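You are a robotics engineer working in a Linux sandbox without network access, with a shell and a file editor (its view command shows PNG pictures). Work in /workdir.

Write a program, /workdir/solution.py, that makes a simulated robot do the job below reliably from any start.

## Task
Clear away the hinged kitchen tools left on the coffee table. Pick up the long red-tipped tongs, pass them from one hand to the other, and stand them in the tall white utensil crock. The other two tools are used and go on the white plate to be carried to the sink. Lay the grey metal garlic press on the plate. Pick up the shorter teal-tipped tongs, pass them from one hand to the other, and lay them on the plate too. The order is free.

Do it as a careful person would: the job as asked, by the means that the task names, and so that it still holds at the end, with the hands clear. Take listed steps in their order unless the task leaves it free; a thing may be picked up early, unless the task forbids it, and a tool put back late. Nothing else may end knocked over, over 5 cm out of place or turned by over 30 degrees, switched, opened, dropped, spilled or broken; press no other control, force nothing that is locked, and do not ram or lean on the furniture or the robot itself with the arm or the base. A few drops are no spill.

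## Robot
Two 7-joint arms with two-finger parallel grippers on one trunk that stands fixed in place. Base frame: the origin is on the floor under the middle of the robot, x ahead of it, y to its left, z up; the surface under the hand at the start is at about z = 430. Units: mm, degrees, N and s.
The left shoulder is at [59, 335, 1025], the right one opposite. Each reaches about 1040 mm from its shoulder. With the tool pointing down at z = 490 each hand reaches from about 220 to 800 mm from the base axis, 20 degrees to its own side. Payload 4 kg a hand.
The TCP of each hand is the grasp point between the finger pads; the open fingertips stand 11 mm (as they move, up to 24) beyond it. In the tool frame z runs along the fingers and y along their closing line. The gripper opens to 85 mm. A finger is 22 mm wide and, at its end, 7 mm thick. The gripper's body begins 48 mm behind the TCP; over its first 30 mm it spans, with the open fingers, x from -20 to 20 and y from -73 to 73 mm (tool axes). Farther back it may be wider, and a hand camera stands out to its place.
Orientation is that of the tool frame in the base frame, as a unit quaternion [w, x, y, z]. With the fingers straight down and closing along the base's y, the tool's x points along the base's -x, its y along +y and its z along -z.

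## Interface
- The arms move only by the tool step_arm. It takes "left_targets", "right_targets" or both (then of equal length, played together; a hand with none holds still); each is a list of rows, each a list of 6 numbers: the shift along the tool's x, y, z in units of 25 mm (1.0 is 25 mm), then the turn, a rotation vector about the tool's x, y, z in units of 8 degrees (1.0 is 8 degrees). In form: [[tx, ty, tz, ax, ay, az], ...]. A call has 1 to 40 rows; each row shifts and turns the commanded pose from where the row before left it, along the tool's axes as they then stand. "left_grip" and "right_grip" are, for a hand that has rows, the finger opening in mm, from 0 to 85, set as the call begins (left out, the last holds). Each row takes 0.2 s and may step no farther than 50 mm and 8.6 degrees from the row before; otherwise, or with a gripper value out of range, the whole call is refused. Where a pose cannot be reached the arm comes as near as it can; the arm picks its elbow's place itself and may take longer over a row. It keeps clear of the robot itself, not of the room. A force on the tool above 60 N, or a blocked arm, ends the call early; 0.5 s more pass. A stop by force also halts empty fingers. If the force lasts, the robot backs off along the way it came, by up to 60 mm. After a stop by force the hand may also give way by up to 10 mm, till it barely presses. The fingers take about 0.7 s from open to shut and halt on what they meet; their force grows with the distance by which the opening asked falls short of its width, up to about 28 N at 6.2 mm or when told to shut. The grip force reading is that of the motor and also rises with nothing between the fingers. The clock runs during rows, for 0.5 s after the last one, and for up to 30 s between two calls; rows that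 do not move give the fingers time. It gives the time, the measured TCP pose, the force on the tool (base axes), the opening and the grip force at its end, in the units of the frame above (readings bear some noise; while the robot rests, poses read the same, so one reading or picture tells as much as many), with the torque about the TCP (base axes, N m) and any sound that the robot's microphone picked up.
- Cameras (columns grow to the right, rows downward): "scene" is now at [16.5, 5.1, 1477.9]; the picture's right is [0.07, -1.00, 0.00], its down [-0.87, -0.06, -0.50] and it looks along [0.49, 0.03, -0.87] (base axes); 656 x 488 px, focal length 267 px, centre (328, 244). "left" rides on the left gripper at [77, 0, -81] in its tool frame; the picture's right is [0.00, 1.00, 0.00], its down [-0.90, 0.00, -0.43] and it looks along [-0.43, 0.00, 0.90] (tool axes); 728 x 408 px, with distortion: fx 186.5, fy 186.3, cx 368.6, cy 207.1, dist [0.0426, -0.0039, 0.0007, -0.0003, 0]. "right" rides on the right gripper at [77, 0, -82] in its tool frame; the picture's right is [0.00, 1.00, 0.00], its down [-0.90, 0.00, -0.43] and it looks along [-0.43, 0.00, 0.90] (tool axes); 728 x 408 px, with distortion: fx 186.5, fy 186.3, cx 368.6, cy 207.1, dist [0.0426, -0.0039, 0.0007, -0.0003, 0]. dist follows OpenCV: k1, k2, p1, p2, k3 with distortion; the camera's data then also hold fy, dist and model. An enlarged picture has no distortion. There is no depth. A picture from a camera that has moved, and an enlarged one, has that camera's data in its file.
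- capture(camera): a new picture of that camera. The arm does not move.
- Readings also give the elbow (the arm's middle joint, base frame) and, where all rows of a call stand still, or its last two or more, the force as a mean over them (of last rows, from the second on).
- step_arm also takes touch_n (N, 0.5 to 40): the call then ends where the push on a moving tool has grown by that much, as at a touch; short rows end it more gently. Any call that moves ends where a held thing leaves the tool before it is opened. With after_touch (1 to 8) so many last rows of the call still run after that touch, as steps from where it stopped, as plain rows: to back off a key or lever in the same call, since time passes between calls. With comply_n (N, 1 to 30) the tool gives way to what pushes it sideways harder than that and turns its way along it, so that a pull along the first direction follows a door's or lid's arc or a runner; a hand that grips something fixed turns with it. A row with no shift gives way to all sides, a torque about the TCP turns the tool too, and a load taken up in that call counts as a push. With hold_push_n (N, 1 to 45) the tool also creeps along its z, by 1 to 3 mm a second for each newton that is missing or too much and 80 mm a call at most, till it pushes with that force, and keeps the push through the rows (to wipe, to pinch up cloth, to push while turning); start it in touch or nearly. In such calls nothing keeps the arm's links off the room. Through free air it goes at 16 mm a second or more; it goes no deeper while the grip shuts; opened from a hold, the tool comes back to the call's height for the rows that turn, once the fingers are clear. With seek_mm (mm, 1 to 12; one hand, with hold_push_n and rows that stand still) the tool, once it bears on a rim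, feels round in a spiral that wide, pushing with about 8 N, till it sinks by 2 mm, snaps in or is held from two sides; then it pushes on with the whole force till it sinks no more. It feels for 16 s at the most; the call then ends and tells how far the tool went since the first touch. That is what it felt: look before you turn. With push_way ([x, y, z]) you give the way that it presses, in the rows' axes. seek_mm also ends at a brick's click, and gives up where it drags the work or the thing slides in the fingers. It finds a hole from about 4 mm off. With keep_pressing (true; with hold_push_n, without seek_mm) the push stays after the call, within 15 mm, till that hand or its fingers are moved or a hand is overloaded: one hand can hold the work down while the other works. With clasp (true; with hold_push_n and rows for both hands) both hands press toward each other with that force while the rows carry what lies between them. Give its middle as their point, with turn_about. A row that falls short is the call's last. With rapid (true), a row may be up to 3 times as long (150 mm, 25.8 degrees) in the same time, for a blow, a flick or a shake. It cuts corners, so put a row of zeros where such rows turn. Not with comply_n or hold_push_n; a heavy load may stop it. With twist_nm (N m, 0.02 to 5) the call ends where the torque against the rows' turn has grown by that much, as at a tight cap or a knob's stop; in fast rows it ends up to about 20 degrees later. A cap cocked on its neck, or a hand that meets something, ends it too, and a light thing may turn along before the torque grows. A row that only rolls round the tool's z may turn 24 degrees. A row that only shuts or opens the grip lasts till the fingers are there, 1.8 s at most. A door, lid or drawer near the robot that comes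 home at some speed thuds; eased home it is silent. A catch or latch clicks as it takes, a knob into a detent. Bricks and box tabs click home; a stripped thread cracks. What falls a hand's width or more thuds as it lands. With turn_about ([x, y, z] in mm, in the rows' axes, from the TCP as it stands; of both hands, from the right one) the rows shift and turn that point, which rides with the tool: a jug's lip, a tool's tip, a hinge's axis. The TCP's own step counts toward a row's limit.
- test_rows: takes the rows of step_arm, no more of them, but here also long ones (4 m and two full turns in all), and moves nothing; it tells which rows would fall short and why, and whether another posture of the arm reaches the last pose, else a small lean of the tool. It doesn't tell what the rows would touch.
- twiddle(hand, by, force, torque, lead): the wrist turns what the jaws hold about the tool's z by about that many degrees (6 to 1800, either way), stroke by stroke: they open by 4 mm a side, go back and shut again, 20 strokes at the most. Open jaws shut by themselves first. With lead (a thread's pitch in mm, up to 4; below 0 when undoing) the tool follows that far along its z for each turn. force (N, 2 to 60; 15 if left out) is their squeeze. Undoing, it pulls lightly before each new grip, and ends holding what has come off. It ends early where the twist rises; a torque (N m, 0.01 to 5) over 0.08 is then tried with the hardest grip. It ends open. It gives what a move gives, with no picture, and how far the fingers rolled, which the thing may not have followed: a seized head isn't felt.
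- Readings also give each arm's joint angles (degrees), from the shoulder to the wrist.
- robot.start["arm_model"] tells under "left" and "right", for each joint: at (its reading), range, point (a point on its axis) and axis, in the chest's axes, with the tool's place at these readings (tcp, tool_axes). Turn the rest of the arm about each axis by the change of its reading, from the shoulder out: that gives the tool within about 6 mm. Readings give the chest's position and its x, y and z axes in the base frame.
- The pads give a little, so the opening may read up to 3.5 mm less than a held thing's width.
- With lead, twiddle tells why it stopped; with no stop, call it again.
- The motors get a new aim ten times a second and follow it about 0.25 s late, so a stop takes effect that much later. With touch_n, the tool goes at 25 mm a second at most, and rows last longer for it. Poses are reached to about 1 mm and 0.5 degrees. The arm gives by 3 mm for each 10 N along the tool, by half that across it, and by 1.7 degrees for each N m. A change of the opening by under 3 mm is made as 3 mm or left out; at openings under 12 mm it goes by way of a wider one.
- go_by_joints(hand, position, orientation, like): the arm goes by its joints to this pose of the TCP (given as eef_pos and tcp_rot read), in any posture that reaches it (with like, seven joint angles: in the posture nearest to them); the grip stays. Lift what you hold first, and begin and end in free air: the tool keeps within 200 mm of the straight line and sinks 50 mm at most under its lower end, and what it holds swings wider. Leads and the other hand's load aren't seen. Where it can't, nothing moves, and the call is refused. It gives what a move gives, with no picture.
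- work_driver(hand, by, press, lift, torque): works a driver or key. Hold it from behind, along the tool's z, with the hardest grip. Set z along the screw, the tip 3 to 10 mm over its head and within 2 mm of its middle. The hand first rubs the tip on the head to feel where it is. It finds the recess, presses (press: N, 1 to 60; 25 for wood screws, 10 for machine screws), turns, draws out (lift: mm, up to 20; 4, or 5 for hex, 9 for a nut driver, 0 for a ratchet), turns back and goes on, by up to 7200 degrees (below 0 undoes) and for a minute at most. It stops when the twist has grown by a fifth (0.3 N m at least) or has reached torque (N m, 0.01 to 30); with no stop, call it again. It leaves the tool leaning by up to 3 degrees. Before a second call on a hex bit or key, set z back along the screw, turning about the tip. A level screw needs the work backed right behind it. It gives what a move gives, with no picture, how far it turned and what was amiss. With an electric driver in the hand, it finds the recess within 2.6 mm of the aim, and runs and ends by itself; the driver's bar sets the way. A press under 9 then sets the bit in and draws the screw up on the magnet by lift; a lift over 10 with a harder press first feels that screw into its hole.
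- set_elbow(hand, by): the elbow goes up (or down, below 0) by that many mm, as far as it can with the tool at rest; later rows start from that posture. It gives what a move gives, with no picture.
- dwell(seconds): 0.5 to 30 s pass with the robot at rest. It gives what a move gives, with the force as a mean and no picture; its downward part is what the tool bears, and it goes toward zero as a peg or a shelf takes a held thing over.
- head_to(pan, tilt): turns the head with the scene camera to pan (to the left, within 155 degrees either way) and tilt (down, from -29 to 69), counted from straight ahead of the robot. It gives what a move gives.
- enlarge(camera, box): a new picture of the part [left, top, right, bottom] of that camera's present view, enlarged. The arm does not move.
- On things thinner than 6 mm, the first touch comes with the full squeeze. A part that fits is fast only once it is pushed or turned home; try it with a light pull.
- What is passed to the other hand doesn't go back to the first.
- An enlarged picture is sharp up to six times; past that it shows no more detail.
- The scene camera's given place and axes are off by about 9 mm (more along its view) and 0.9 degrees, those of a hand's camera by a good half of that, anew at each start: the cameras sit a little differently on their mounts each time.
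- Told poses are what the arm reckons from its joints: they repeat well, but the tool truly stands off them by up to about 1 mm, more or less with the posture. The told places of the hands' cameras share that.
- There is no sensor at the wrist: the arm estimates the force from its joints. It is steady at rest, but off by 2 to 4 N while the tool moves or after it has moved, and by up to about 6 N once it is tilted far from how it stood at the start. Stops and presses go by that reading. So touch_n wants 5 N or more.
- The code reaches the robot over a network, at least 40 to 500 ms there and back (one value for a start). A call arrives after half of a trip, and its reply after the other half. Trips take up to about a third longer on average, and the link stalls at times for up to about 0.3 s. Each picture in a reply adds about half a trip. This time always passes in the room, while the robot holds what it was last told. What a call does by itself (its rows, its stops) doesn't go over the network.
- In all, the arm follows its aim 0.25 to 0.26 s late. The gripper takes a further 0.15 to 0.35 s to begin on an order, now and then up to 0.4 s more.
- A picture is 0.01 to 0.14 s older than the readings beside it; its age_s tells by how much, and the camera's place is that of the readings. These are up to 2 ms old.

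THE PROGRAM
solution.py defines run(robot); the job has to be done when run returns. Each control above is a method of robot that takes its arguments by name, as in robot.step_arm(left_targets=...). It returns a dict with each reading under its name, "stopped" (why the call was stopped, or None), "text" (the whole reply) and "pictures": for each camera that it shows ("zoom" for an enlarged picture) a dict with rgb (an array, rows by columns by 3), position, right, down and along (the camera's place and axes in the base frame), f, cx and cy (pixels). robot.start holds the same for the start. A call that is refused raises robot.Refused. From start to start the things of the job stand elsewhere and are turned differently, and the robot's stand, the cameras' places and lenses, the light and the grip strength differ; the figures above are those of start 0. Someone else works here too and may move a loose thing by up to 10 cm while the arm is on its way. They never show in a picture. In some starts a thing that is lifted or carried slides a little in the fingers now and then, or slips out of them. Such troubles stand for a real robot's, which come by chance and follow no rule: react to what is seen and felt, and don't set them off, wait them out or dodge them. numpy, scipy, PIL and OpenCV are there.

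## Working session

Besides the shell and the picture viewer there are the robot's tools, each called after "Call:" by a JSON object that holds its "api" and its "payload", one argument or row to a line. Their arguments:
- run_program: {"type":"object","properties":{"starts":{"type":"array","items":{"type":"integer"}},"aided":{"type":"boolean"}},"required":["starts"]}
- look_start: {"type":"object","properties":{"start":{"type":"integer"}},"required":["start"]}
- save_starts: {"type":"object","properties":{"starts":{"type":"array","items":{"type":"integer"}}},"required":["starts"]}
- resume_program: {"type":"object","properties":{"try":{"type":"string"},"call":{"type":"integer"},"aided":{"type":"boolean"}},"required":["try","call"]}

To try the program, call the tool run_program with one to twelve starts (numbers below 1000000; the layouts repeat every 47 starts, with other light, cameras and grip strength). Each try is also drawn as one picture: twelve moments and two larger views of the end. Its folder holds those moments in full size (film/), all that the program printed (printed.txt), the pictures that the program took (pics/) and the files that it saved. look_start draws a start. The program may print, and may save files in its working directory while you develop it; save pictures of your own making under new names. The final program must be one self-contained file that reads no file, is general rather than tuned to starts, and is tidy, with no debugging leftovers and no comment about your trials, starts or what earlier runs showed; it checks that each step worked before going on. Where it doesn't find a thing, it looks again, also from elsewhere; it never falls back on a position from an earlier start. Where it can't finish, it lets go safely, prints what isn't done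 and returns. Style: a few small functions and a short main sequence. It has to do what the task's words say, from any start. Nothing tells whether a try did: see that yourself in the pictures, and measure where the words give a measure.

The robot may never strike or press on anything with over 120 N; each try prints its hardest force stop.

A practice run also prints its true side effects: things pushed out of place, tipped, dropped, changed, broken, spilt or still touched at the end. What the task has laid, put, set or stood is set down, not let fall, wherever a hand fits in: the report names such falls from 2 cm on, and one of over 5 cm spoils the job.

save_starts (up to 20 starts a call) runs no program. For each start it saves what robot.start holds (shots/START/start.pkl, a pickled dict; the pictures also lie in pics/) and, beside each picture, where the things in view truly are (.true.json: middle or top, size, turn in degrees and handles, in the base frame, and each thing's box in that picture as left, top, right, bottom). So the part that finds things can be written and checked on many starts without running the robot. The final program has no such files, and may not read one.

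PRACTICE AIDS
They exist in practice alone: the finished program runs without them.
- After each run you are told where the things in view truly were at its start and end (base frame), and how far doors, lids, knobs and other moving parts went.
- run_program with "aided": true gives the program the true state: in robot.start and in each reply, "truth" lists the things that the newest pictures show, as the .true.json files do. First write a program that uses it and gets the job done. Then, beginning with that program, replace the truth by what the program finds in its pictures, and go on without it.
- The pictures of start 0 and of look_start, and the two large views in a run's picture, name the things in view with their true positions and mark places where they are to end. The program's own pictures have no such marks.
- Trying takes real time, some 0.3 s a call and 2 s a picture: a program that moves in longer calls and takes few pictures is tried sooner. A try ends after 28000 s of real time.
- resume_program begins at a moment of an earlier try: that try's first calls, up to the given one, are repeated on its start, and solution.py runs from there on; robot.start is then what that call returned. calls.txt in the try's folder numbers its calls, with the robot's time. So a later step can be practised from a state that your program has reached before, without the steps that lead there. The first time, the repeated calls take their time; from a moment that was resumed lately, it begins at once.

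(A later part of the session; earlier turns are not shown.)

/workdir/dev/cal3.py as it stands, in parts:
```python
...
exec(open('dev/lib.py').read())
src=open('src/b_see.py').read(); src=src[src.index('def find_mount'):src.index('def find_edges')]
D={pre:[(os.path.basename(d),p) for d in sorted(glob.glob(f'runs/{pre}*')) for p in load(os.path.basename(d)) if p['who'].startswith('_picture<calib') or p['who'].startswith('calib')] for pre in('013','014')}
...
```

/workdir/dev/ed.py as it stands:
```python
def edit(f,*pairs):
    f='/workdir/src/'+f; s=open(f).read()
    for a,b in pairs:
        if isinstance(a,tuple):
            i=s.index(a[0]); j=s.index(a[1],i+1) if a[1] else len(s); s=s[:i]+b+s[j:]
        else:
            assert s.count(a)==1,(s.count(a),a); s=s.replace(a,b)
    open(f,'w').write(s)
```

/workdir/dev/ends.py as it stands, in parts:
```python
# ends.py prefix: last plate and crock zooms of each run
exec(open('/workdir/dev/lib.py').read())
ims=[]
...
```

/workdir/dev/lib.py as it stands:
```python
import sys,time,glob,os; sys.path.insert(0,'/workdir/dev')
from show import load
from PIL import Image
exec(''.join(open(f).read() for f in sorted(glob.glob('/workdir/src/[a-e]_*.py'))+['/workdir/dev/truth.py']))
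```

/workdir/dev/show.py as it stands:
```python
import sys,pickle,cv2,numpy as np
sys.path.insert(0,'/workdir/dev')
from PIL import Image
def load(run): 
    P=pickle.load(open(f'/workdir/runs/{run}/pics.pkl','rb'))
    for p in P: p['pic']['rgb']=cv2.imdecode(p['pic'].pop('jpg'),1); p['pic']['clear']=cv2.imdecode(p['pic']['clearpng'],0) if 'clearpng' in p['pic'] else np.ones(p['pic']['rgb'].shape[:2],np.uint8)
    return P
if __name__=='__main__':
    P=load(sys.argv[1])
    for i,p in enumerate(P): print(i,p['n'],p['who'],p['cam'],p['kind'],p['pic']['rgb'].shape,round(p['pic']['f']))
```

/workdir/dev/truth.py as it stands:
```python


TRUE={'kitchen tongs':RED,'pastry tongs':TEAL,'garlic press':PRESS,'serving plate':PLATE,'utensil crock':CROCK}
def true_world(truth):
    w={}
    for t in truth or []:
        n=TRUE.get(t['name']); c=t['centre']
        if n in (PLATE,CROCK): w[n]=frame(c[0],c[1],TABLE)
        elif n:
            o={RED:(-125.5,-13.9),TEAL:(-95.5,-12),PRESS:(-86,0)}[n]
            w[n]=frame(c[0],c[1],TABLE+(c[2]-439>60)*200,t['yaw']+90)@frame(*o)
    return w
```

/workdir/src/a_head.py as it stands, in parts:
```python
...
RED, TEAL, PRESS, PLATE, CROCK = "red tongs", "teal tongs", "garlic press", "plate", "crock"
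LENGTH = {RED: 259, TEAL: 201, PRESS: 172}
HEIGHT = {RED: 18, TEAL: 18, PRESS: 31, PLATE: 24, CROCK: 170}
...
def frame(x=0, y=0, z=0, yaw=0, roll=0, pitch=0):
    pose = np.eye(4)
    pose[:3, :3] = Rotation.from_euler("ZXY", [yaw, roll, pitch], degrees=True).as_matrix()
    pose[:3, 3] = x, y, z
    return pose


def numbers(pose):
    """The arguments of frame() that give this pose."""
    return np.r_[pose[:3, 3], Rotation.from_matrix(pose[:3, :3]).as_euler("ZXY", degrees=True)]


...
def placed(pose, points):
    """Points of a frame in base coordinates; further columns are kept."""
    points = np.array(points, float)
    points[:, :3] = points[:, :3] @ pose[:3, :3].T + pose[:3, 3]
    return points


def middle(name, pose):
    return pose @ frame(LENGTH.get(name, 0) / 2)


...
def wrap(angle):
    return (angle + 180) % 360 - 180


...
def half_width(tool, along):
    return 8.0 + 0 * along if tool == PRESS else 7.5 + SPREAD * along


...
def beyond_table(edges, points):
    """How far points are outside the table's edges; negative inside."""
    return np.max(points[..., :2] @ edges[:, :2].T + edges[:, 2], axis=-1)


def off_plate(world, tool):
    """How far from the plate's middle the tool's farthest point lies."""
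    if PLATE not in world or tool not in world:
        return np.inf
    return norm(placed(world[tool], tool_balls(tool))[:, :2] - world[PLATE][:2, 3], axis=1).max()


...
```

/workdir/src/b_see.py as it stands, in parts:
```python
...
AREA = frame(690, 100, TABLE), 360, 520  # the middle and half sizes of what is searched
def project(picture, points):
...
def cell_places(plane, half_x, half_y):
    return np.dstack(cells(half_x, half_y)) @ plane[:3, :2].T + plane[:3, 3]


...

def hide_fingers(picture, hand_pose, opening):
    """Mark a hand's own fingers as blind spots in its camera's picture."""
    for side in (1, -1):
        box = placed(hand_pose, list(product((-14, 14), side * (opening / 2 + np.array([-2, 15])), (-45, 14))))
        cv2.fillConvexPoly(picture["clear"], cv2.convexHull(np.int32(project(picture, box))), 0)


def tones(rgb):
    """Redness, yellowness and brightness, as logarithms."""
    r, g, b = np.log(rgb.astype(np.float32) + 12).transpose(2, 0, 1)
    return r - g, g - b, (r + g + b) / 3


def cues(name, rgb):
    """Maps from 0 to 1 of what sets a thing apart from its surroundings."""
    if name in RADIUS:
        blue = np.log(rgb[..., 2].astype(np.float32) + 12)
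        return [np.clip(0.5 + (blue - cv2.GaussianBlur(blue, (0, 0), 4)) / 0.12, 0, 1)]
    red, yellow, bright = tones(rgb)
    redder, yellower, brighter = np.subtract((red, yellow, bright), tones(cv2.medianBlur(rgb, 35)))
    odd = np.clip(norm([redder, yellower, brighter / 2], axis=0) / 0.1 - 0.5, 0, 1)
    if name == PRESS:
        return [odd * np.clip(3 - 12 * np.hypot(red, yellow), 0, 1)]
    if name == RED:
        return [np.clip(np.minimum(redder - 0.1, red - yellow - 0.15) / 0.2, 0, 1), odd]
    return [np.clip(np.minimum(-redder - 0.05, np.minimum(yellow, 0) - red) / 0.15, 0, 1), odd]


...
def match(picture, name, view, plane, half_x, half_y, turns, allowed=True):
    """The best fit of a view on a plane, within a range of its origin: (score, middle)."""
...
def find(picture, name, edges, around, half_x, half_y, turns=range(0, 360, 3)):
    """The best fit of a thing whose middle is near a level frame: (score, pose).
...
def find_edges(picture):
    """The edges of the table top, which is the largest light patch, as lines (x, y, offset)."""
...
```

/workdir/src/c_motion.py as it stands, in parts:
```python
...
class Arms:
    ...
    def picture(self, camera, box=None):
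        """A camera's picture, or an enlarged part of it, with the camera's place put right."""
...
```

View /workdir/dev/m.png

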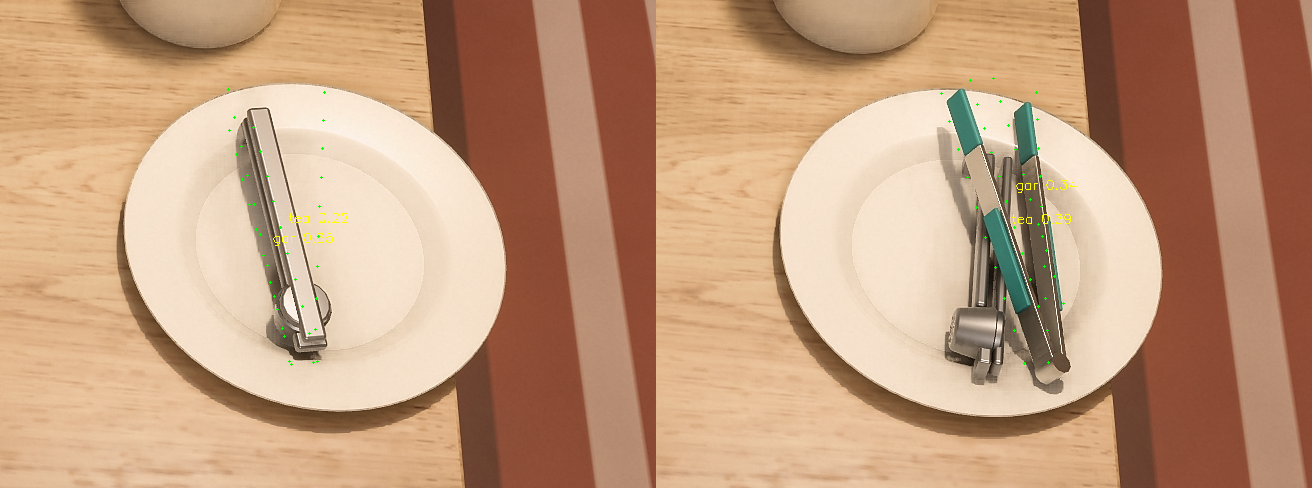

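```bash
cd /workdir && python3 - <<'E'
exec(open('dev/lib.py').read())
P=load('016_start44')
for i,p in enumerate(P[9:21],9):
    print(i,p['n'],p['who'][:40],p['cam'],[(t['name'][:6],t['centre'],t.get('yaw'),t.get('tilt')) for t in p['truth'] or [] if t['name'] in('garlic press','serving plate')])
E
sed -n 51,92p runs/016_start44/log.txt | cut -c1-330; ls runs/016_start44 runs/016_start44/film
```

```text
9 40 _picture<zoom<take_stock<take_stock scene [('garlic', [649.0, -185.0, 453.0], -78.0, 5), ('servin', [650.0, -208.0, 442.0], 0.0, 0)]
10 41 _picture<zoom<take_stock<take_stock scene [('garlic', [649.0, -185.0, 453.0], -78.0, 5), ('servin', [650.0, -208.0, 442.0], 0.0, 0)]
11 42 _picture<zoom<take_stock<take_stock scene [('garlic', [649.0, -185.0, 453.0], -78.0, 5), ('servin', [650.0, -208.0, 442.0], 0.0, 0)]
12 43 _picture<zoom<take_stock<take_stock scene [('garlic', [649.0, -185.0, 453.0], -78.0, 5), ('servin', [650.0, -208.0, 442.0], 0.0, 0)]
13 46 _picture<approach<pick<clear_away left [('garlic', [649.0, -185.0, 453.0], -78.0, 5), ('servin', [650.0, -208.0, 442.0], 0.0, 0)]
14 49 _picture<approach<pick<clear_away left [('garlic', [649.0, -185.0, 453.0], -78.0, 5), ('servin', [650.0, -208.0, 442.0], 0.0, 0)]
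15 58 _picture<pass_over<clear_away right [('garlic', [649.0, -185.0, 453.0], -78.0, 5), ('servin', [650.0, -208.0, 442.0], 0.0, 0)]
16 75 _picture<lay<clear_away right [('garlic', [639.0, -220.0, 451.0], -112.0, 79), ('servin', [650.0, -208.0, 442.0], 0.0, 0)]
17 83 _picture<zoom<take_stock<take_stock scene [('garlic', [638.0, -212.0, 451.0], 174.0, 90), ('servin', [650.0, -208.0, 442.0], 0.0, 0)]
18 84 _picture<zoom<take_stock<take_stock scene [('garlic', [638.0, -212.0, 451.0], 174.0, 90), ('servin', [650.0, -208.0, 442.0], 0.0, 0)]
19 85 _picture<zoom<take_stock<take_stock scene [('garlic', [638.0, -212.0, 451.0], 174.0, 90), ('servin', [650.0, -208.0, 442.0], 0.0, 0)]
20 86 _picture<zoom<take_stock<take_stock scene [('garlic', [638.0, -212.0, 451.0], 174.0, 90), ('servin', [650.0, -208.0, 442.0], 0.0, 0)]
 44 test_ro feasible<try_route<travel<approach<pick      l ok r1
 45 step_ar follow<try_route<travel<approach             t83 l n14 [544,214,586,-69,0,0] F[-1,-0,0] g85.1/0 q[10,67,-6,92,16,21,43] r6
 46 capture _picture<approach<pick<clear_away            {'camera': 'left'} r1
>>> # AGAIN tea 0.69 moved 8 err 2,3,-2
 47 test_ro feasible<try_route<travel<approach<pick      l ok r1
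 48 step_ar follow<try_route<travel<approach             t85 l n5 [547,219,502,-71,-0,0] F[-0,-1,-0] g85.1/0 q[10,78,-5,86,17,17,44] r3
 49 capture _picture<approach<pick<clear_away            {'camera': 'left'} r1
>>> # AGAIN tea 0.68 moved 8 err -2,4,0
 50 step_ar follow<pick<clear_away                       t87 l n3 [544,218,493,-70,0,0] F[1,-1,1] g72.4/0 q[10,79,-5,86,17,16,43] r3
 51 step_ar follow<pick<clear_away                       t90 l n10 [544,219,457,-69,-0,0] F[2,-0,1] g72.4/0 q[10,84,-4,82,17,15,42] r4
 52 step_ar grip<pick<clear_away                         t92 l n1 [544,219,458,-69,0,-0] F[0,-1,1] g13.1/22 q[10,84,-4,82,17,15,42] | heard: click, thud r6
 53 step_ar follow<pick<clear_away                       t94 l n3 [543,220,502,-69,0,-0] F[-0,-1,-2] g13.1/21 q[10,78,-5,87,17,16,42] IN[pas l -122,-1,18 a0 o14] r3
 54 test_ro feasible<try_route<travel<pass_over<clear_aw l ok r1
 55 step_ar follow<try_route<travel<pass_over            t100 l n24 [590,94,528,90,-0,-0] F[-1,-0,-0] g13.1/21 q[38,82,28,70,-47,40,-84] IN[pas l -123,0,18 a0 o14] r16
 56 test_ro feasible<try_route<travel<pass_over<clear_aw r ok r1
 57 step_ar follow<try_route<travel<pass_over            t105 r n18 [370,-80,530,90,0,-48] F[-1,-0,-1] g60.5/0 q[-31,102,-37,110,34,-8,88] IN[pas l -122,0,18 a0 o14] r13
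 58 capture _picture<pass_over<clear_away                {'camera': 'right'} r1
>>> # LOAD 0.78 slid 6 hinge [-121.   -0.   19.] a-2
 59 step_ar follow<pass_over<clear_away                  t106 l n1 [591,92,524,90,0,1] F[-0,-1,0] g13.1/21 q[37,82,27,69,-48,40,-83] IN[pas l -123,-0,18 a0 o14] r3
 60 test_ro feasible<try_route<park<pass_over<clear_away r ok r1
 61 step_ar follow<try_route<park<pass_over              t111 r n18 [448,-509,720,-0,0,0] F[0,1,0] g60.5/0 q[-14,46,16,111,-27,26,49] IN[pas l -123,-0,18 a0 o14] r11
 62 step_ar follow<swing<park<pass_over                  t112 r n1 [448,-509,720,-0,-0,0] F[0,1,1] g60.5/0 q[-14,46,16,111,-27,26,49] IN[pas l -123,-0,18 a0 o14] r2
 63 go_by_j swing<park<pass_over<clear_away              t115 r n0 [450,-510,720,-0,-0,-0] F[-0,-0,0] g60.5/0 q[-28,46,-5,110,8,24,17] IN[pas l -123,-0,18 a0 o14] r6
 64 test_ro feasible<try_route<travel<pass_over<clear_aw r ok r1
 65 step_ar follow<try_route<travel<pass_over            t120 r n19 [589,-65,597,90,0,-35] F[-2,1,-0] g60.5/0 q[-17,89,-52,79,41,28,63] IN[pas l -123,-0,18 a0 o14] r11
 66 step_ar follow<pass_over<clear_away                  t121 r n2 [591,-39,560,90,-0,-35] F[-0,-0,-1] g60.5/0 q[-13,93,-50,75,41,25,63] IN[pas l -123,-0,18 a0 o14] r3
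 67 step_ar follow<pass_over<clear_away                  t123 r n10 [590,-12,522,90,-0,-35] F[-1,0,0] g60.5/0 q[-9,98,-50,70,41,24,64] IN[pas l -123,-0,18 a0 o14] r6
 68 step_ar grip<pass_over<clear_away                    t125 r n1 [590,-12,522,90,0,-35] F[-1,1,-0] g18.4/23 q[-9,98,-50,70,41,24,64] IN[pas l -123,-0,19 a-0 o14] IN[pas r -23,0,1 a36 o14] r4
 69 step_ar grip<release<pass_over<clear_away            t127 l n1 [591,92,524,90,0,2] F[0,-1,-0] g70.4/0 q[37,82,27,70,-48,39,-82] IN[pas r -19,1,-5 a48 o14] r4
 70 step_ar follow<release<pass_over<clear_away          t129 l n4 [591,94,604,90,0,2] F[-0,0,0] g70.4/0 q[38,73,29,75,-45,43,-82] IN[pas r -19,-0,-6 a48 o14] r4
 71 test_ro feasible<try_route<park<pass_over<clear_away l ok r1
 72 step_ar follow<try_route<park<pass_over              t133 l n18 [448,509,721,0,0,0] F[2,-0,-0] g70.4/0 q[-23,46,3,111,-5,24,29] IN[pas r -18,-0,-5 a48 o14] r11
 73 test_ro feasible<try_route<travel<lay<clear_away     r ok r1
 74 step_ar follow<try_route<travel<lay                  t137 r n13 [569,-249,522,12,0,-35] F[-1,1,-0] g13.1/24 q[-8,85,-17,112,-4,-50,28] IN[pas r -16,0,-5 a51 o13] r8
 75 capture _picture<lay<clear_away                      {'camera': 'right'} r2
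>>> # AGAIN pla 0.65 moved 7 err -1,1
 76 test_ro feasible<try_route<travel<lay<clear_away     r ok r1
 77 step_ar follow<try_route<travel<lay                  t139 r n3 [574,-253,497,12,-0,-35] F[-1,0,2] g13.1/24 q[-8,89,-16,108,-3,-50,27] IN[pas r -15,1,-5 a45 o13] r4
 78 step_ar follow<lay<clear_away                        t141 r n20 [573,-254,485,12,0,-35] F[0,1,2] g13.1/24 q[-8,90,-17,107,-3,-50,28] STOP stopped in row 7 (right hand): the force on the tool changed by as much as was asked; the  | stopped in row 7 (right hand): the force on the tool changed by as much as was asked; the comma
 79 step_ar grip<release<lay<clear_away                  t142 r n1 [573,-254,485,12,0,-35] F[0,0,1] g38.3/0 q[-8,90,-17,106,-3,-49,28] MOVED[garlic press [639, -220, 452]->[638, -212, 451] y174 t90] MOVED[pastry tongs [653, -236, 470]->[649, -227, 470] y-79 t23] r3
 80 step_ar follow<release<lay<clear_away                t144 r n4 [537,-261,553,12,0,-35] F[1,1,-1] g38.3/0 q[-9,82,-17,120,-4,-55,27] r3
 81 test_ro feasible<try_route<park<free_hands           r ok r1
runs/016_start44:
calls.txt
film
film.png
log.txt
pics
pics.pkl
printed.txt
solution.py

runs/016_start44/film:
00_0s.png
01_19s.png
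02_36s.png
03_55s.png
04_73s.png
05_90s.png
06_111s.png
07_144s.png
08_162s.png
09_194s.png
10_241s.png
11_248s.png
```

```bash
cd /workdir && for d in runs/01[456]*; do grep -A1 "grip<pass_over" $d/log.txt | grep -v "^--" | python3 -c "
import sys,re
L=sys.stdin.read().split('\n')
for a,b in zip(L[0::2],L[1::2]):
    print('$(basename $d)', re.search(r' ([lr]) n1',a).group(1), re.search(r' g([\d.]+/\d+)',a).group(1), re.findall(r'IN\[([^\]]*)\]',a), '->', re.findall(r'IN\[([^\]]*)\]',b))
"; done | grep pas
```

```text
014_start11 r 12.4/21 ['pas l -115,-1,73 a-23 o14', 'pas r -22,-1,6 a35 o14'] -> ['pas r -22,0,6 a35 o14']
014_start13 r 12.5/34 ['pas l -125,-1,18 a0 o14', 'pas r -22,-0,4 a36 o14'] -> ['pas r -22,0,4 a36 o14']
014_start19 r 12.2/32 ['pas l -123,0,19 a-0 o14', 'pas r -21,0,3 a36 o14'] -> ['pas r -21,0,3 a36 o14']
014_start20 r 18.4/27 ['pas l -121,-0,18 a-0 o14', 'pas r -27,0,3 a35 o14'] -> ['pas r -27,0,3 a35 o14']
014_start22 r 12.3/26 ['pas l -122,-0,17 a0 o14', 'pas r -20,-2,7 a35 o14'] -> ['pas r -20,-1,7 a35 o14']
014_start23 r 12.5/32 ['pas l -121,-0,19 a0 o14', 'pas r -21,0,4 a35 o14'] -> ['pas r -21,1,4 a35 o14']
014_start24 r 12.4/42 ['pas l -125,0,18 a0 o14', 'pas r -22,1,3 a35 o14'] -> ['pas r -22,1,3 a35 o14']
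014_start26 r 18.5/30 ['pas l -129,-0,79 a-24 o14', 'pas r -26,0,1 a34 o14'] -> ['pas r -26,1,2 a34 o14']
014_start27 r 12.2/22 ['pas l -123,0,19 a-0 o14', 'pas r -23,0,4 a35 o14'] -> ['pas r -23,0,5 a35 o14']
014_start28 r 12.5/20 ['pas l -118,-0,20 a-1 o14', 'pas r -19,0,5 a36 o14'] -> ['pas r -19,0,5 a37 o14']
014_start29 r 12.5/32 ['pas l -126,-0,18 a0 o14', 'pas r -18,-0,7 a36 o14'] -> ['pas r -19,-0,7 a35 o14']
014_start7 r 12.5/25 ['pas l -121,-0,19 a-0 o14', 'pas r -20,-1,5 a35 o14'] -> ['pas r -20,-1,5 a36 o14']
015_start30 r 12.4/41 ['pas l -124,1,17 a0 o14', 'pas r -22,0,3 a35 o14'] -> ['pas r -21,0,3 a35 o14']
015_start31 r 12.3/45 ['pas l -122,0,18 a0 o14', 'pas r -24,0,5 a35 o14'] -> ['pas r -24,-0,5 a36 o14']
015_start33 r 12.5/34 ['pas l -122,1,25 a-3 o14', 'pas r -22,1,4 a35 o14'] -> ['pas r -22,-0,4 a35 o14']
015_start34 r 12.3/37 ['pas l -123,-1,17 a1 o14', 'pas r -22,-0,5 a35 o14'] -> ['pas r -23,0,5 a35 o14']
015_start36 r 12.6/38 ['pas l -124,-0,20 a0 o14', 'pas r -22,-0,1 a37 o14'] -> ['pas r -22,-0,1 a37 o14']
015_start37 r 12.5/43 ['pas l -124,-0,18 a0 o14', 'pas r -22,-0,2 a36 o14'] -> ['pas r -23,-0,3 a35 o14']
015_start38 r 12.5/40 ['pas l -126,-0,19 a-0 o14', 'pas r -21,-1,5 a35 o14'] -> ['pas r -21,-0,5 a35 o14']
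015_start39 r 12.9/43 ['pas l -125,-1,18 a0 o14', 'pas r -18,-2,7 a37 o14'] -> ['pas r -18,-1,7 a36 o14']
015_start40 r 12.4/20 ['pas l -122,1,19 a0 o14', 'pas r -22,1,4 a35 o14'] -> ['pas r -22,1,3 a35 o14']
015_start41 r 12.4/25 ['pas l -122,-1,17 a-0 o14', 'pas r -21,-0,2 a36 o14'] -> ['pas r -21,-1,2 a36 o14']
015_start42 r 13.2/33 ['pas l -123,1,19 a-0 o14', 'pas r -16,0,1 a36 o14'] -> ['pas r -16,0,0 a36 o12']
015_start43 r 12.5/28 ['pas l -122,-0,18 a-0 o14', 'pas r -22,-0,4 a36 o14'] -> ['pas r -22,-0,4 a36 o14']
016_start44 r 18.4/23 ['pas l -123,-0,19 a-0 o14', 'pas r -23,0,1 a36 o14'] -> ['pas r -19,1,-5 a48 o14']
016_start45 r 12.3/21 ['pas l -125,-0,18 a-1 o14', 'pas r -21,1,7 a35 o14'] -> ['pas r -21,0,7 a35 o14']
016_start46 r 12.3/44 ['pas l -124,-0,18 a0 o14', 'pas r -20,0,2 a35 o14'] -> ['pas r -20,0,2 a35 o14']
016_start49 r 12.3/28 ['pas l -123,0,18 a-0 o14', 'pas r -22,-0,4 a35 o14'] -> ['pas r -21,-0,4 a35 o14']
016_start50 r 12.4/27 ['pas l -122,0,17 a1 o14', 'pas r -21,1,6 a36 o14'] -> ['pas r -21,1,6 a36 o14']
016_start53 r 12.5/30 ['pas l -123,1,19 a-0 o14', 'pas r -20,0,6 a36 o14'] -> ['pas r -20,0,6 a36 o14']
016_start61 r 12.4/41 ['pas l -126,-1,18 a0 o14', 'pas r -20,-1,8 a35 o14'] -> ['pas r -20,-0,8 a36 o14']
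016_start62 r 12.5/25 ['pas l -123,1,18 a-0 o14', 'pas r -22,-0,3 a35 o14'] -> ['pas r -22,-1,3 a35 o14']
016_start68 r 12.4/31 ['pas l -125,-1,18 a-0 o14', 'pas r -23,-1,4 a35 o14'] -> ['pas r -23,-0,3 a36 o14']
016_start72 r 12.4/41 ['pas l -122,0,18 a0 o14', 'pas r -20,0,4 a37 o14'] -> ['pas r -20,-0,3 a37 o14']
016_start79 r 12.4/24 ['pas l -112,1,75 a-25 o14', 'pas r -20,-0,2 a37 o14'] -> ['pas r -20,-1,2 a38 o14']
016_start82 r 12.4/43 ['pas l -124,0,18 a-0 o14', 'pas r -22,-1,5 a36 o14'] -> ['pas r -22,-0,4 a37 o14']
```

```bash
cd /workdir && cat > dev/presscue.py <<'E'
exec(open('/workdir/dev/lib.py').read())
import pickle
if not os.path.exists('dev/press.pkl'):
    D=[]
    for d in sorted(glob.glob('runs/01[456]*')):
        run=os.path.basename(d); P=load(run); W={}
        for i,p in enumerate(P):
            if p['truth']: W.update(true_world(p['truth']))
            for m in p.get('match',[]):
                if m[0]==PRESS and PRESS in W and PLATE in W:
                    kind='again' if 'take_stock' not in p['who'] else 'close' if m[3]<100 else 'table'
                    D.append(dict(id=f'{run}:{i}',pic=p['pic'],args=m[2:-1],true=W[PRESS].copy(),on=off_plate(W,PRESS)<170,teal=off_plate(W,TEAL)<170,kind=kind,old=m[-1]))
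    pickle.dump(D,open('dev/press.pkl','wb'))
D=pickle.load(open('dev/press.pkl','rb'))
old=cues
def mk(close,neutral):
    def cues(name,rgb):
        red, yellow, bright = tones(rgb)
        redder, yellower, brighter = np.subtract((red, yellow, bright), tones(cv2.medianBlur(rgb, 35)))
        odd = np.clip(norm([redder, yellower, brighter / 2], axis=0) / 0.1 - 0.5, 0, 1)
        c=odd*np.clip(3-12*np.hypot(red,yellow),0,1) if neutral==1 else odd*np.clip(3-20*np.hypot(redder,yellower),0,1) if neutral==2 else odd*np.clip(np.maximum(3-12*np.hypot(red,yellow),3-20*np.hypot(redder,yellower)),0,1) if neutral==3 else odd
        if close: c=cv2.morphologyEx(c.astype(np.float32),cv2.MORPH_CLOSE,cv2.getStructuringElement(cv2.MORPH_ELLIPSE,(close,close)))
        return [c]
    return cues
if __name__=='__main__':
  for close,neutral in eval(sys.argv[1]):
    cues=mk(close,neutral); R={}
    for e in D:
        if e['kind']!='close': continue
        pl,hx,hy,turns,al=e['args']
        sc,T=match(e['pic'],PRESS,top_view,pl,hx,hy,range(0,360,4),al)
        err=inv(middle(PRESS,e['true']))@T; n=numbers(err)
        R.setdefault((e['on'],e['teal']),[]).append((sc,abs(n[0]),abs(n[1]),abs(wrap(n[3])),e['id']))
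    print('close',close,'neutral',neutral)
    for k,v in sorted(R.items()):
        v.sort(); a=np.array([r[:4] for r in v])
        print('  on,teal',k,len(v),'scores',a[:4,0].round(2),'med %.2f max %.2f'%(np.median(a[:,0]),a[:,0].max()),*(['along>25:',(a[:,1]>25).sum(),'side>15:',(a[:,2]>15).sum(),'rev',(a[:,3]>20).sum()] if k[0] else []))
E
time python3 dev/presscue.py "[(0,1),(7,1),(7,0),(7,3)]"
```

```text
close 0 neutral 1
  on,teal (np.False_, np.False_) 44 scores [0.03 0.03 0.03 0.03] med 0.07 max 0.28
  on,teal (np.False_, np.True_) 3 scores [0.35 0.35 0.35] med 0.35 max 0.35
  on,teal (np.True_, np.False_) 36 scores [0.35 0.52 0.52 0.52] med 0.72 max 0.88 along>25: 2 side>15: 5 rev 12
  on,teal (np.True_, np.True_) 91 scores [0.34 0.34 0.4  0.4 ] med 0.59 max 0.76 along>25: 21 side>15: 18 rev 40
close 7 neutral 1
  on,teal (np.False_, np.False_) 44 scores [0.03 0.03 0.03 0.03] med 0.08 max 0.30
  on,teal (np.False_, np.True_) 3 scores [0.49 0.51 0.51] med 0.51 max 0.51
  on,teal (np.True_, np.False_) 36 scores [0.6  0.66 0.68 0.7 ] med 0.83 max 0.93 along>25: 0 side>15: 1 rev 5
  on,teal (np.True_, np.True_) 91 scores [0.42 0.42 0.48 0.49] med 0.63 max 0.80 along>25: 16 side>15: 14 rev 29
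close 7 neutral 0
  on,teal (np.False_, np.False_) 44 scores [0.12 0.12 0.12 0.12] med 0.17 max 0.43
  on,teal (np.False_, np.True_) 3 scores [0.57 0.57 0.57] med 0.57 max 0.57
  on,teal (np.True_, np.False_) 36 scores [0.7  0.71 0.72 0.73] med 0.87 max 0.93 along>25: 0 side>15: 1 rev 5
  on,teal (np.True_, np.True_) 91 scores [0.48 0.49 0.5  0.5 ] med 0.61 max 0.82 along>25: 21 side>15: 25 rev 26
close 7 neutral 3
  on,teal (np.False_, np.False_) 44 scores [0.1  0.1  0.1  0.11] med 0.14 max 0.42
  on,teal (np.False_, np.True_) 3 scores [0.49 0.5  0.51] med 0.50 max 0.51
  on,teal (np.True_, np.False_) 36 scores [0.7  0.71 0.71 0.72] med 0.85 max 0.93 along>25: 0 side>15: 1 rev 5
  on,teal (np.True_, np.True_) 91 scores [0.46 0.49 0.49 0.51] med 0.62 max 0.81 along>25: 11 side>15: 19 rev 26
real	1m19.926s
user	1m17.962s
sys	0m1.631s
```

```bash
cd /workdir && python3 - <<'E'
import sys; sys.path.insert(0,'dev')
from ed import edit
edit('src/b_see.py',
(('def hide_fingers(','def tones('),'''def hide(picture, points):
    """Mark what lies between some points as a blind spot of a picture."""
    cv2.fillConvexPoly(picture["clear"], cv2.convexHull(np.int32(project(picture, points))), 0)


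def hide_fingers(picture, hand_pose, opening):
    for side in (1, -1):
        hide(picture, placed(hand_pose, list(product((-14, 14), side * (opening / 2 + np.array([-2, 15])), (-45, 14)))))


def hide_tongs(picture, name, pose):
    corners = list(product((0, LENGTH[name]), (-8, 2), (0, HEIGHT[name])))
    for side in (1, -1):
        hide(picture, placed(pose, [(x, side * (half_width(name, x) + y), z) for x, y, z in corners]))


'''),
('''        return [odd * np.clip(3 - 12 * np.hypot(red, yellow), 0, 1)]
''','''        steel = odd * np.clip(3 - 12 * np.hypot(red, yellow), 0, 1)
        return [cv2.morphologyEx(steel, cv2.MORPH_CLOSE, cv2.getStructuringElement(cv2.MORPH_ELLIPSE, (7, 7)))]
'''))
E
sed -n '/^def hide(/,/^def tones/p' src/b_see.py
cat > dev/stockeval.py <<'E'
exec(open('/workdir/dev/lib.py').read())
import pickle
from multiprocessing import Pool
cv2.setNumThreads(1)
def one(run):
    P=load(run); W={}; out=[]; prev={}
    for i,p in enumerate(P):
        if p['truth']: W.update(true_world(p['truth']))
        M={m[0]:m for m in p.get('match',[])}
        if PRESS not in M or PRESS not in W: continue
        m=M[PRESS]; kind='again' if 'take_stock' not in p['who'] else 'close' if m[3]<100 else 'table'
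        r=[]
        for mask in (0,1):
            if mask:
                for t in (RED,TEAL):
                    if t in M and M[t][-1][0]>(0.46 if kind=='table' else .35): hide_tongs(p['pic'],t,M[t][-1][1]@frame(-LENGTH[t]/2,0,-9))
            if mask and kind=='again': r.append(r[0]); continue
            sc,T=match(p['pic'],PRESS,top_view,*m[2:-1])
            r.append((sc,T))
        row=[]
        for sc,T in [m[-1]]+r:
            n=numbers(inv(middle(PRESS,W[PRESS]))@T); row.append((sc,abs(n[0]),abs(n[1]),abs(wrap(n[3]))))
        out.append((kind,bool(off_plate(W,PRESS)<170),bool(off_plate(W,TEAL)<170),f'{run}:{i}',row))
    return out
if __name__=='__main__':
    runs=[os.path.basename(d) for d in sorted(glob.glob('runs/01[456]*'))]
    R=sum(Pool(2).map(one,runs),[]); pickle.dump(R,open('dev/se.pkl','wb'))
    for k in sorted({r[:3] for r in R}):
        print(k)
        for j,nm in enumerate(('old','closed','masked')):
            a=np.array([r[4][j] for r in R if r[:3]==k]); a=a[a[:,0].argsort()]; hit=(a[:,1]<60)&(a[:,2]<25)
            print('   ',nm,len(a),'hit',hit.sum(),a[hit,0][:3].round(2),'med %.2f'%(np.median(a[hit,0]) if hit.any() else 0),'false',a[~hit,0][::-1][:3].round(2),'along>20',(a[hit,1]>20).sum(),'rev',(a[hit,3]>20).sum(),'rms',np.sqrt((a[hit,1:3]**2).mean(0)).round(1) if hit.any() else '')
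E
time python3 dev/stockeval.py
```

```text
Traceback (most recent call last):
  File "<stdin>", line 3, in <module>
  File "/workdir/dev/ed.py", line 2, in edit
    f='/workdir/src/'+f; s=open(f).read()
                           ~~~~^^^
FileNotFoundError: [Errno 2] No such file or directory: '/workdir/src/src/b_see.py'
multiprocessing.pool.RemoteTraceback: 
"""
Traceback (most recent call last):
  File "/workdir/dev/stockeval.py", line 16, in one
    if t in M and M[t][-1][0]>(0.46 if kind=='table' else .35): hide_tongs(p['pic'],t,M[t][-1][1]@frame(-LENGTH[t]/2,0,-9))
                                                                ^^^^^^^^^^
NameError: name 'hide_tongs' is not defined. Did you mean: 'hide_fingers'?
"""

The above exception was the direct cause of the following exception:

Traceback (most recent call last):
  File "/workdir/dev/stockeval.py", line 27, in <module>
    R=sum(Pool(2).map(one,runs),[]); pickle.dump(R,open('dev/se.pkl','wb'))
          ~~~~~~~~~~~^^^^^^^^^^
NameError: name 'hide_tongs' is not defined

real	0m2.447s
user	0m4.362s
sys	0m0.274s
```

```bash
cd /workdir && cp -r src old/src_016 && python3 - <<'E'
import sys; sys.path.insert(0,'dev')
from ed import edit
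edit('b_see.py',
(('def hide_fingers(','def tones('),'''def hide(picture, points):
    """Mark what lies between some points as a blind spot of a picture."""
    cv2.fillConvexPoly(picture["clear"], cv2.convexHull(np.int32(project(picture, points))), 0)


def hide_fingers(picture, hand_pose, opening):
    corners = list(product((-14, 14), (-2, 15), (-45, 14)))
    for side in (1, -1):
        hide(picture, placed(hand_pose, [(x, side * (opening / 2 + y), z) for x, y, z in corners]))


def hide_tongs(picture, name, pose):
    corners = list(product((0, LENGTH[name]), (-8, 2), (0, HEIGHT[name])))
    for side in (1, -1):
        hide(picture, placed(pose, [(x, side * (half_width(name, x) + y), z) for x, y, z in corners]))


'''),
('''        return [odd * np.clip(3 - 12 * np.hypot(red, yellow), 0, 1)]
''','''        steel = odd * np.clip(3 - 12 * np.hypot(red, yellow), 0, 1)
        return [cv2.morphologyEx(steel, cv2.MORPH_CLOSE, cv2.getStructuringElement(cv2.MORPH_ELLIPSE, (7, 7)))]
'''))
E
sed -n '/^def hide(/,/^def cues/p' src/b_see.py; time python3 dev/stockeval.py
```

```text
def hide(picture, points):
    """Mark what lies between some points as a blind spot of a picture."""
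    cv2.fillConvexPoly(picture["clear"], cv2.convexHull(np.int32(project(picture, points))), 0)


def hide_fingers(picture, hand_pose, opening):
    corners = list(product((-14, 14), (-2, 15), (-45, 14)))
    for side in (1, -1):
        hide(picture, placed(hand_pose, [(x, side * (opening / 2 + y), z) for x, y, z in corners]))


def hide_tongs(picture, name, pose):
    corners = list(product((0, LENGTH[name]), (-8, 2), (0, HEIGHT[name])))
    for side in (1, -1):
        hide(picture, placed(pose, [(x, side * (half_width(name, x) + y), z) for x, y, z in corners]))


def tones(rgb):
    """Redness, yellowness and brightness, as logarithms."""
    r, g, b = np.log(rgb.astype(np.float32) + 12).transpose(2, 0, 1)
    return r - g, g - b, (r + g + b) / 3


def cues(name, rgb):
('again', False, False)
    old 90 hit 90 [0.51 0.52 0.62] med 0.91 false [] along>20 0 rev 2 rms [2.7 1.2]
    closed 90 hit 90 [0.66 0.67 0.68] med 0.91 false [] along>20 0 rev 2 rms [3.3 1.3]
    masked 90 hit 90 [0.66 0.67 0.68] med 0.91 false [] along>20 0 rev 2 rms [3.3 1.3]
('again', False, True)
    old 4 hit 4 [0.88 0.93 0.94] med 0.94 false [] along>20 0 rev 0 rms [2.5 1.6]
    closed 4 hit 4 [0.9  0.92 0.95] med 0.93 false [] along>20 0 rev 0 rms [2.5 1.6]
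    masked 4 hit 4 [0.9  0.92 0.95] med 0.93 false [] along>20 0 rev 0 rms [2.5 1.6]
('close', False, False)
    old 44 hit 0 [] med 0.00 false [0.29 0.28 0.26] along>20 0 rev 0 rms 
    closed 44 hit 0 [] med 0.00 false [0.3  0.28 0.27] along>20 0 rev 0 rms 
    masked 44 hit 0 [] med 0.00 false [0.3  0.28 0.27] along>20 0 rev 0 rms 
('close', False, True)
    old 3 hit 0 [] med 0.00 false [0.35 0.35 0.35] along>20 0 rev 0 rms 
    closed 3 hit 0 [] med 0.00 false [0.51 0.51 0.49] along>20 0 rev 0 rms 
    masked 3 hit 0 [] med 0.00 false [0.39 0.39 0.39] along>20 0 rev 0 rms 
('close', True, False)
    old 36 hit 36 [0.35 0.52 0.52] med 0.72 false [] along>20 1 rev 12 rms [12.4 10.9]
    closed 36 hit 36 [0.6  0.66 0.67] med 0.83 false [] along>20 0 rev 6 rms [11.9  9.1]
    masked 36 hit 36 [0.6  0.66 0.67] med 0.83 false [] along>20 0 rev 6 rms [11.9  9.1]
('close', True, True)
    old 91 hit 86 [0.4  0.4  0.41] med 0.59 false [0.57 0.41 0.41] along>20 29 rev 36 rms [21.1 11.6]
    closed 91 hit 88 [0.5  0.5  0.51] med 0.64 false [0.49 0.42 0.42] along>20 23 rev 25 rms [22. 10.]
    masked 91 hit 88 [0.49 0.5  0.51] med 0.66 false [0.5  0.39 0.38] along>20 22 rev 20 rms [21.   9.6]
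('table', False, False)
    old 44 hit 43 [0.66 0.79 0.79] med 0.91 false [0.91] along>20 4 rev 1 rms [11.   8.9]
    closed 44 hit 43 [0.82 0.83 0.84] med 0.92 false [0.91] along>20 4 rev 1 rms [11.2  9. ]
    masked 44 hit 43 [0.82 0.83 0.84] med 0.92 false [0.91] along>20 4 rev 1 rms [11.2  9. ]
('table', False, True)
    old 3 hit 3 [0.95 0.95 0.97] med 0.95 false [] along>20 0 rev 0 rms [1.2 2.6]
    closed 3 hit 3 [0.95 0.96 0.98] med 0.96 false [] along>20 0 rev 0 rms [1.2 2.6]
    masked 3 hit 3 [0.95 0.96 0.98] med 0.96 false [] along>20 0 rev 0 rms [1.2 2.6]
('table', True, False)
    old 36 hit 34 [0.34 0.43 0.52] med 0.68 false [0.68 0.52] along>20 1 rev 8 rms [8.2 7.9]
    closed 36 hit 29 [0.58 0.62 0.62] med 0.82 false [0.91 0.87 0.86] along>20 0 rev 3 rms [4.2 5.9]
    masked 36 hit 29 [0.58 0.62 0.62] med 0.82 false [0.91 0.87 0.86] along>20 0 rev 3 rms [4.2 5.9]
('table', True, True)
    old 91 hit 57 [0.48 0.48 0.49] med 0.60 false [0.67 0.67 0.67] along>20 2 rev 19 rms [12.   8.7]
    closed 91 hit 50 [0.55 0.55 0.56] med 0.71 false [0.91 0.91 0.9 ] along>20 2 rev 7 rms [10.9  7.5]
    masked 91 hit 50 [0.55 0.55 0.56] med 0.72 false [0.91 0.91 0.9 ] along>20 2 rev 8 rms [10.8  7.3]
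real	1m28.017s
user	2m31.645s
sys	0m3.462s
```

```bash
cd /workdir && python3 - <<'E'
import pickle,numpy as np
R=pickle.load(open('dev/se.pkl','rb'))
for r in R:
    a=r[4][2]
    if r[0]=='table' and (a[1]>60 or a[2]>25) and a[0]>0.62: print(r[:4],np.round(r[4][0],2),np.round(a,2))
E
```

```text
('table', True, False, '014_start11:12') [ 0.53  6.58 13.33  1.  ] [6.8000e-01 1.9700e+00 8.1304e+02 1.0000e+01]
('table', True, False, '014_start13:10') [  0.68   7.13  11.41 178.  ] [8.7000e-01 1.6215e+02 8.7140e+02 1.7000e+02]
('table', True, True, '014_start13:18') [  0.61   9.62   8.8  178.  ] [  0.88 166.61 869.14 170.  ]
('table', True, True, '014_start13:27') [ 0.57 12.86 13.44  2.  ] [  0.88 167.88 873.42 170.  ]
('table', True, False, '014_start29:11') [0.79 4.03 9.47 0.  ] [8.6000e-01 1.2906e+02 9.0545e+02 1.7400e+02]
('table', True, True, '014_start29:19') [  0.71   8.22   7.9  180.  ] [8.5000e-01 1.2728e+02 9.0325e+02 1.7400e+02]
('table', True, True, '014_start29:25') [  0.7    9.16  18.06 180.  ] [8.6000e-01 1.3241e+02 9.1184e+02 1.7400e+02]
('table', True, True, '014_start29:34') [  0.72  10.63   4.13 180.  ] [8.5000e-01 1.4759e+02 9.0137e+02 1.7400e+02]
('table', True, True, '015_start31:18') [6.1000e-01 5.3630e+01 7.9976e+02 7.4000e+01] [6.3000e-01 5.3630e+01 7.9976e+02 7.4000e+01]
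('table', True, True, '015_start31:24') [  0.64 495.93 633.86 164.  ] [  0.64 495.93 633.86 164.  ]
('table', True, True, '015_start31:30') [  0.65 492.9  630.56 164.  ] [  0.64 492.9  630.56 164.  ]
('table', True, True, '015_start31:39') [  0.66 499.22 630.83 164.  ] [  0.65 499.22 630.83 164.  ]
('table', True, True, '015_start39:18') [  0.6   12.6    5.12 173.  ] [8.4000e-01 3.4669e+02 9.1369e+02 1.7500e+02]
('table', True, True, '015_start39:27') [  0.58  12.78   3.13 173.  ] [8.6000e-01 3.3872e+02 9.1300e+02 1.7500e+02]
('table', True, False, '015_start41:10') [6.8000e-01 1.5912e+02 8.7824e+02 4.0000e+00] [8.4000e-01 1.3718e+02 8.7670e+02 4.0000e+00]
('table', True, True, '015_start41:18') [6.6000e-01 1.6098e+02 8.8037e+02 4.0000e+00] [8.4000e-01 1.4089e+02 8.8097e+02 4.0000e+00]
('table', True, True, '015_start41:24') [6.7000e-01 1.3490e+02 8.8056e+02 4.0000e+00] [8.4000e-01 1.4488e+02 8.8125e+02 4.0000e+00]
('table', True, True, '015_start41:33') [6.7000e-01 1.3917e+02 8.7684e+02 4.0000e+00] [8.4000e-01 1.4117e+02 8.7698e+02 4.0000e+00]
('table', True, True, '015_start42:23') [0.54 0.52 3.12 3.  ] [6.8000e-01 9.5560e+01 8.6054e+02 3.0000e+00]
('table', True, True, '015_start42:29') [0.58 1.77 4.78 3.  ] [6.9000e-01 9.1610e+01 8.5992e+02 3.0000e+00]
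('table', True, True, '015_start42:38') [0.56 2.49 3.43 3.  ] [7.0000e-01 9.7530e+01 8.6086e+02 3.0000e+00]
('table', False, False, '016_start49:3') [ 0.91 22.13 27.61  1.  ] [ 0.91 22.13 27.61  1.  ]
('table', True, False, '016_start53:10') [0.77 8.15 2.58 3.  ] [  0.91  21.07 897.33 177.  ]
('table', True, True, '016_start53:18') [6.6000e-01 1.1960e+02 7.9183e+02 9.3000e+01] [  0.9   21.07 897.33 177.  ]
('table', True, True, '016_start53:23') [6.7000e-01 1.2171e+02 7.9372e+02 9.3000e+01] [  0.9   22.96 899.43 177.  ]
('table', True, True, '016_start53:29') [6.6000e-01 1.2391e+02 7.9761e+02 9.3000e+01] [9.0000e-01 1.6760e+01 9.0311e+02 1.7700e+02]
('table', True, True, '016_start53:35') [6.7000e-01 1.2171e+02 7.9372e+02 9.3000e+01] [  0.9   22.96 899.43 177.  ]
('table', True, True, '016_start53:41') [6.7000e-01 1.2402e+02 7.9961e+02 9.3000e+01] [  0.91  18.65 905.22 177.  ]
('table', True, True, '016_start53:50') [6.6000e-01 1.2160e+02 7.9172e+02 9.3000e+01] [  0.91  19.07 897.23 177.  ]
('table', True, False, '016_start61:10') [0.68 2.37 5.33 1.  ] [8.2000e-01 9.7360e+01 9.0562e+02 1.7300e+02]
('table', True, True, '016_start61:18') [  0.58   8.57   4.07 178.  ] [8.2000e-01 9.9590e+01 9.0387e+02 1.7300e+02]
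('table', True, True, '016_start61:24') [0.6  8.32 6.06 2.  ] [8.2000e-01 9.7360e+01 9.0562e+02 1.7300e+02]
('table', True, True, '016_start61:33') [  0.6    6.58   3.83 178.  ] [8.2000e-01 9.5620e+01 9.0339e+02 1.7300e+02]
('table', True, False, '016_start79:10') [0.69 9.56 6.68 4.  ] [8.6000e-01 2.0708e+02 8.8059e+02 4.0000e+00]
('table', True, True, '016_start79:20') [6.2000e-01 2.1711e+02 8.2315e+02 4.0000e+00] [8.6000e-01 2.0081e+02 8.8416e+02 4.0000e+00]
('table', True, True, '016_start79:26') [6.1000e-01 2.1910e+02 8.2329e+02 4.0000e+00] [8.6000e-01 2.0281e+02 8.8430e+02 4.0000e+00]
('table', True, True, '016_start79:35') [6.0000e-01 2.1553e+02 8.1703e+02 4.0000e+00] [8.5000e-01 2.0323e+02 8.7832e+02 4.0000e+00]
```

```bash
cd /workdir && cat > dev/t.py <<'E'
exec(open('/workdir/dev/lib.py').read())
ims=[]
for a in sys.argv[1:]:
    run,i=a.split(':'); p=load(run)[int(i)]; pic=p['pic']
    edges=find_edges(pic); sc,T=find(pic,PRESS,edges,*AREA)
    im=pic['rgb'].copy()
    for q in project(pic,placed(T,[(x,y,25) for x in np.linspace(0,172,8) for y in(-10,10)])).astype(int): cv2.circle(im,tuple(map(int,q)),1,(0,255,0),-1)
    pl=cell_places(*AREA); b=abs(beyond_table(edges,pl))<1.2
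    for q in project(pic,pl[b][::6]).astype(int): cv2.circle(im,tuple(map(int,q)),0,(0,255,255),-1)
    print(a,sc,numbers(middle(PRESS,T)).round(),beyond_table(edges,middle(PRESS,T)[:3,3])); ims.append(im)
Image.fromarray(np.vstack([np.hstack(ims[i:i+2]) for i in range(0,len(ims),2)])).save('/workdir/dev/m.png')
E
python3 dev/t.py 016_start53:10 015_start41:18 015_start31:24 016_start79:10
```

```text
016_start53:10 0.9050168991088867 [800. 590. 430.  -0.   0.   0.] -13.543247973536722
015_start41:18 0.8380807042121887 [412. 598. 430.  -0.   0.   0.] 14.0
015_start31:24 0.6431223154067993 [364. 592. 430.  -0.   0.   0.] 33.86882114975094
016_start79:10 0.8567408323287964 [434. 590. 430.  -0.   0.   0.] 21.988522262010804
```

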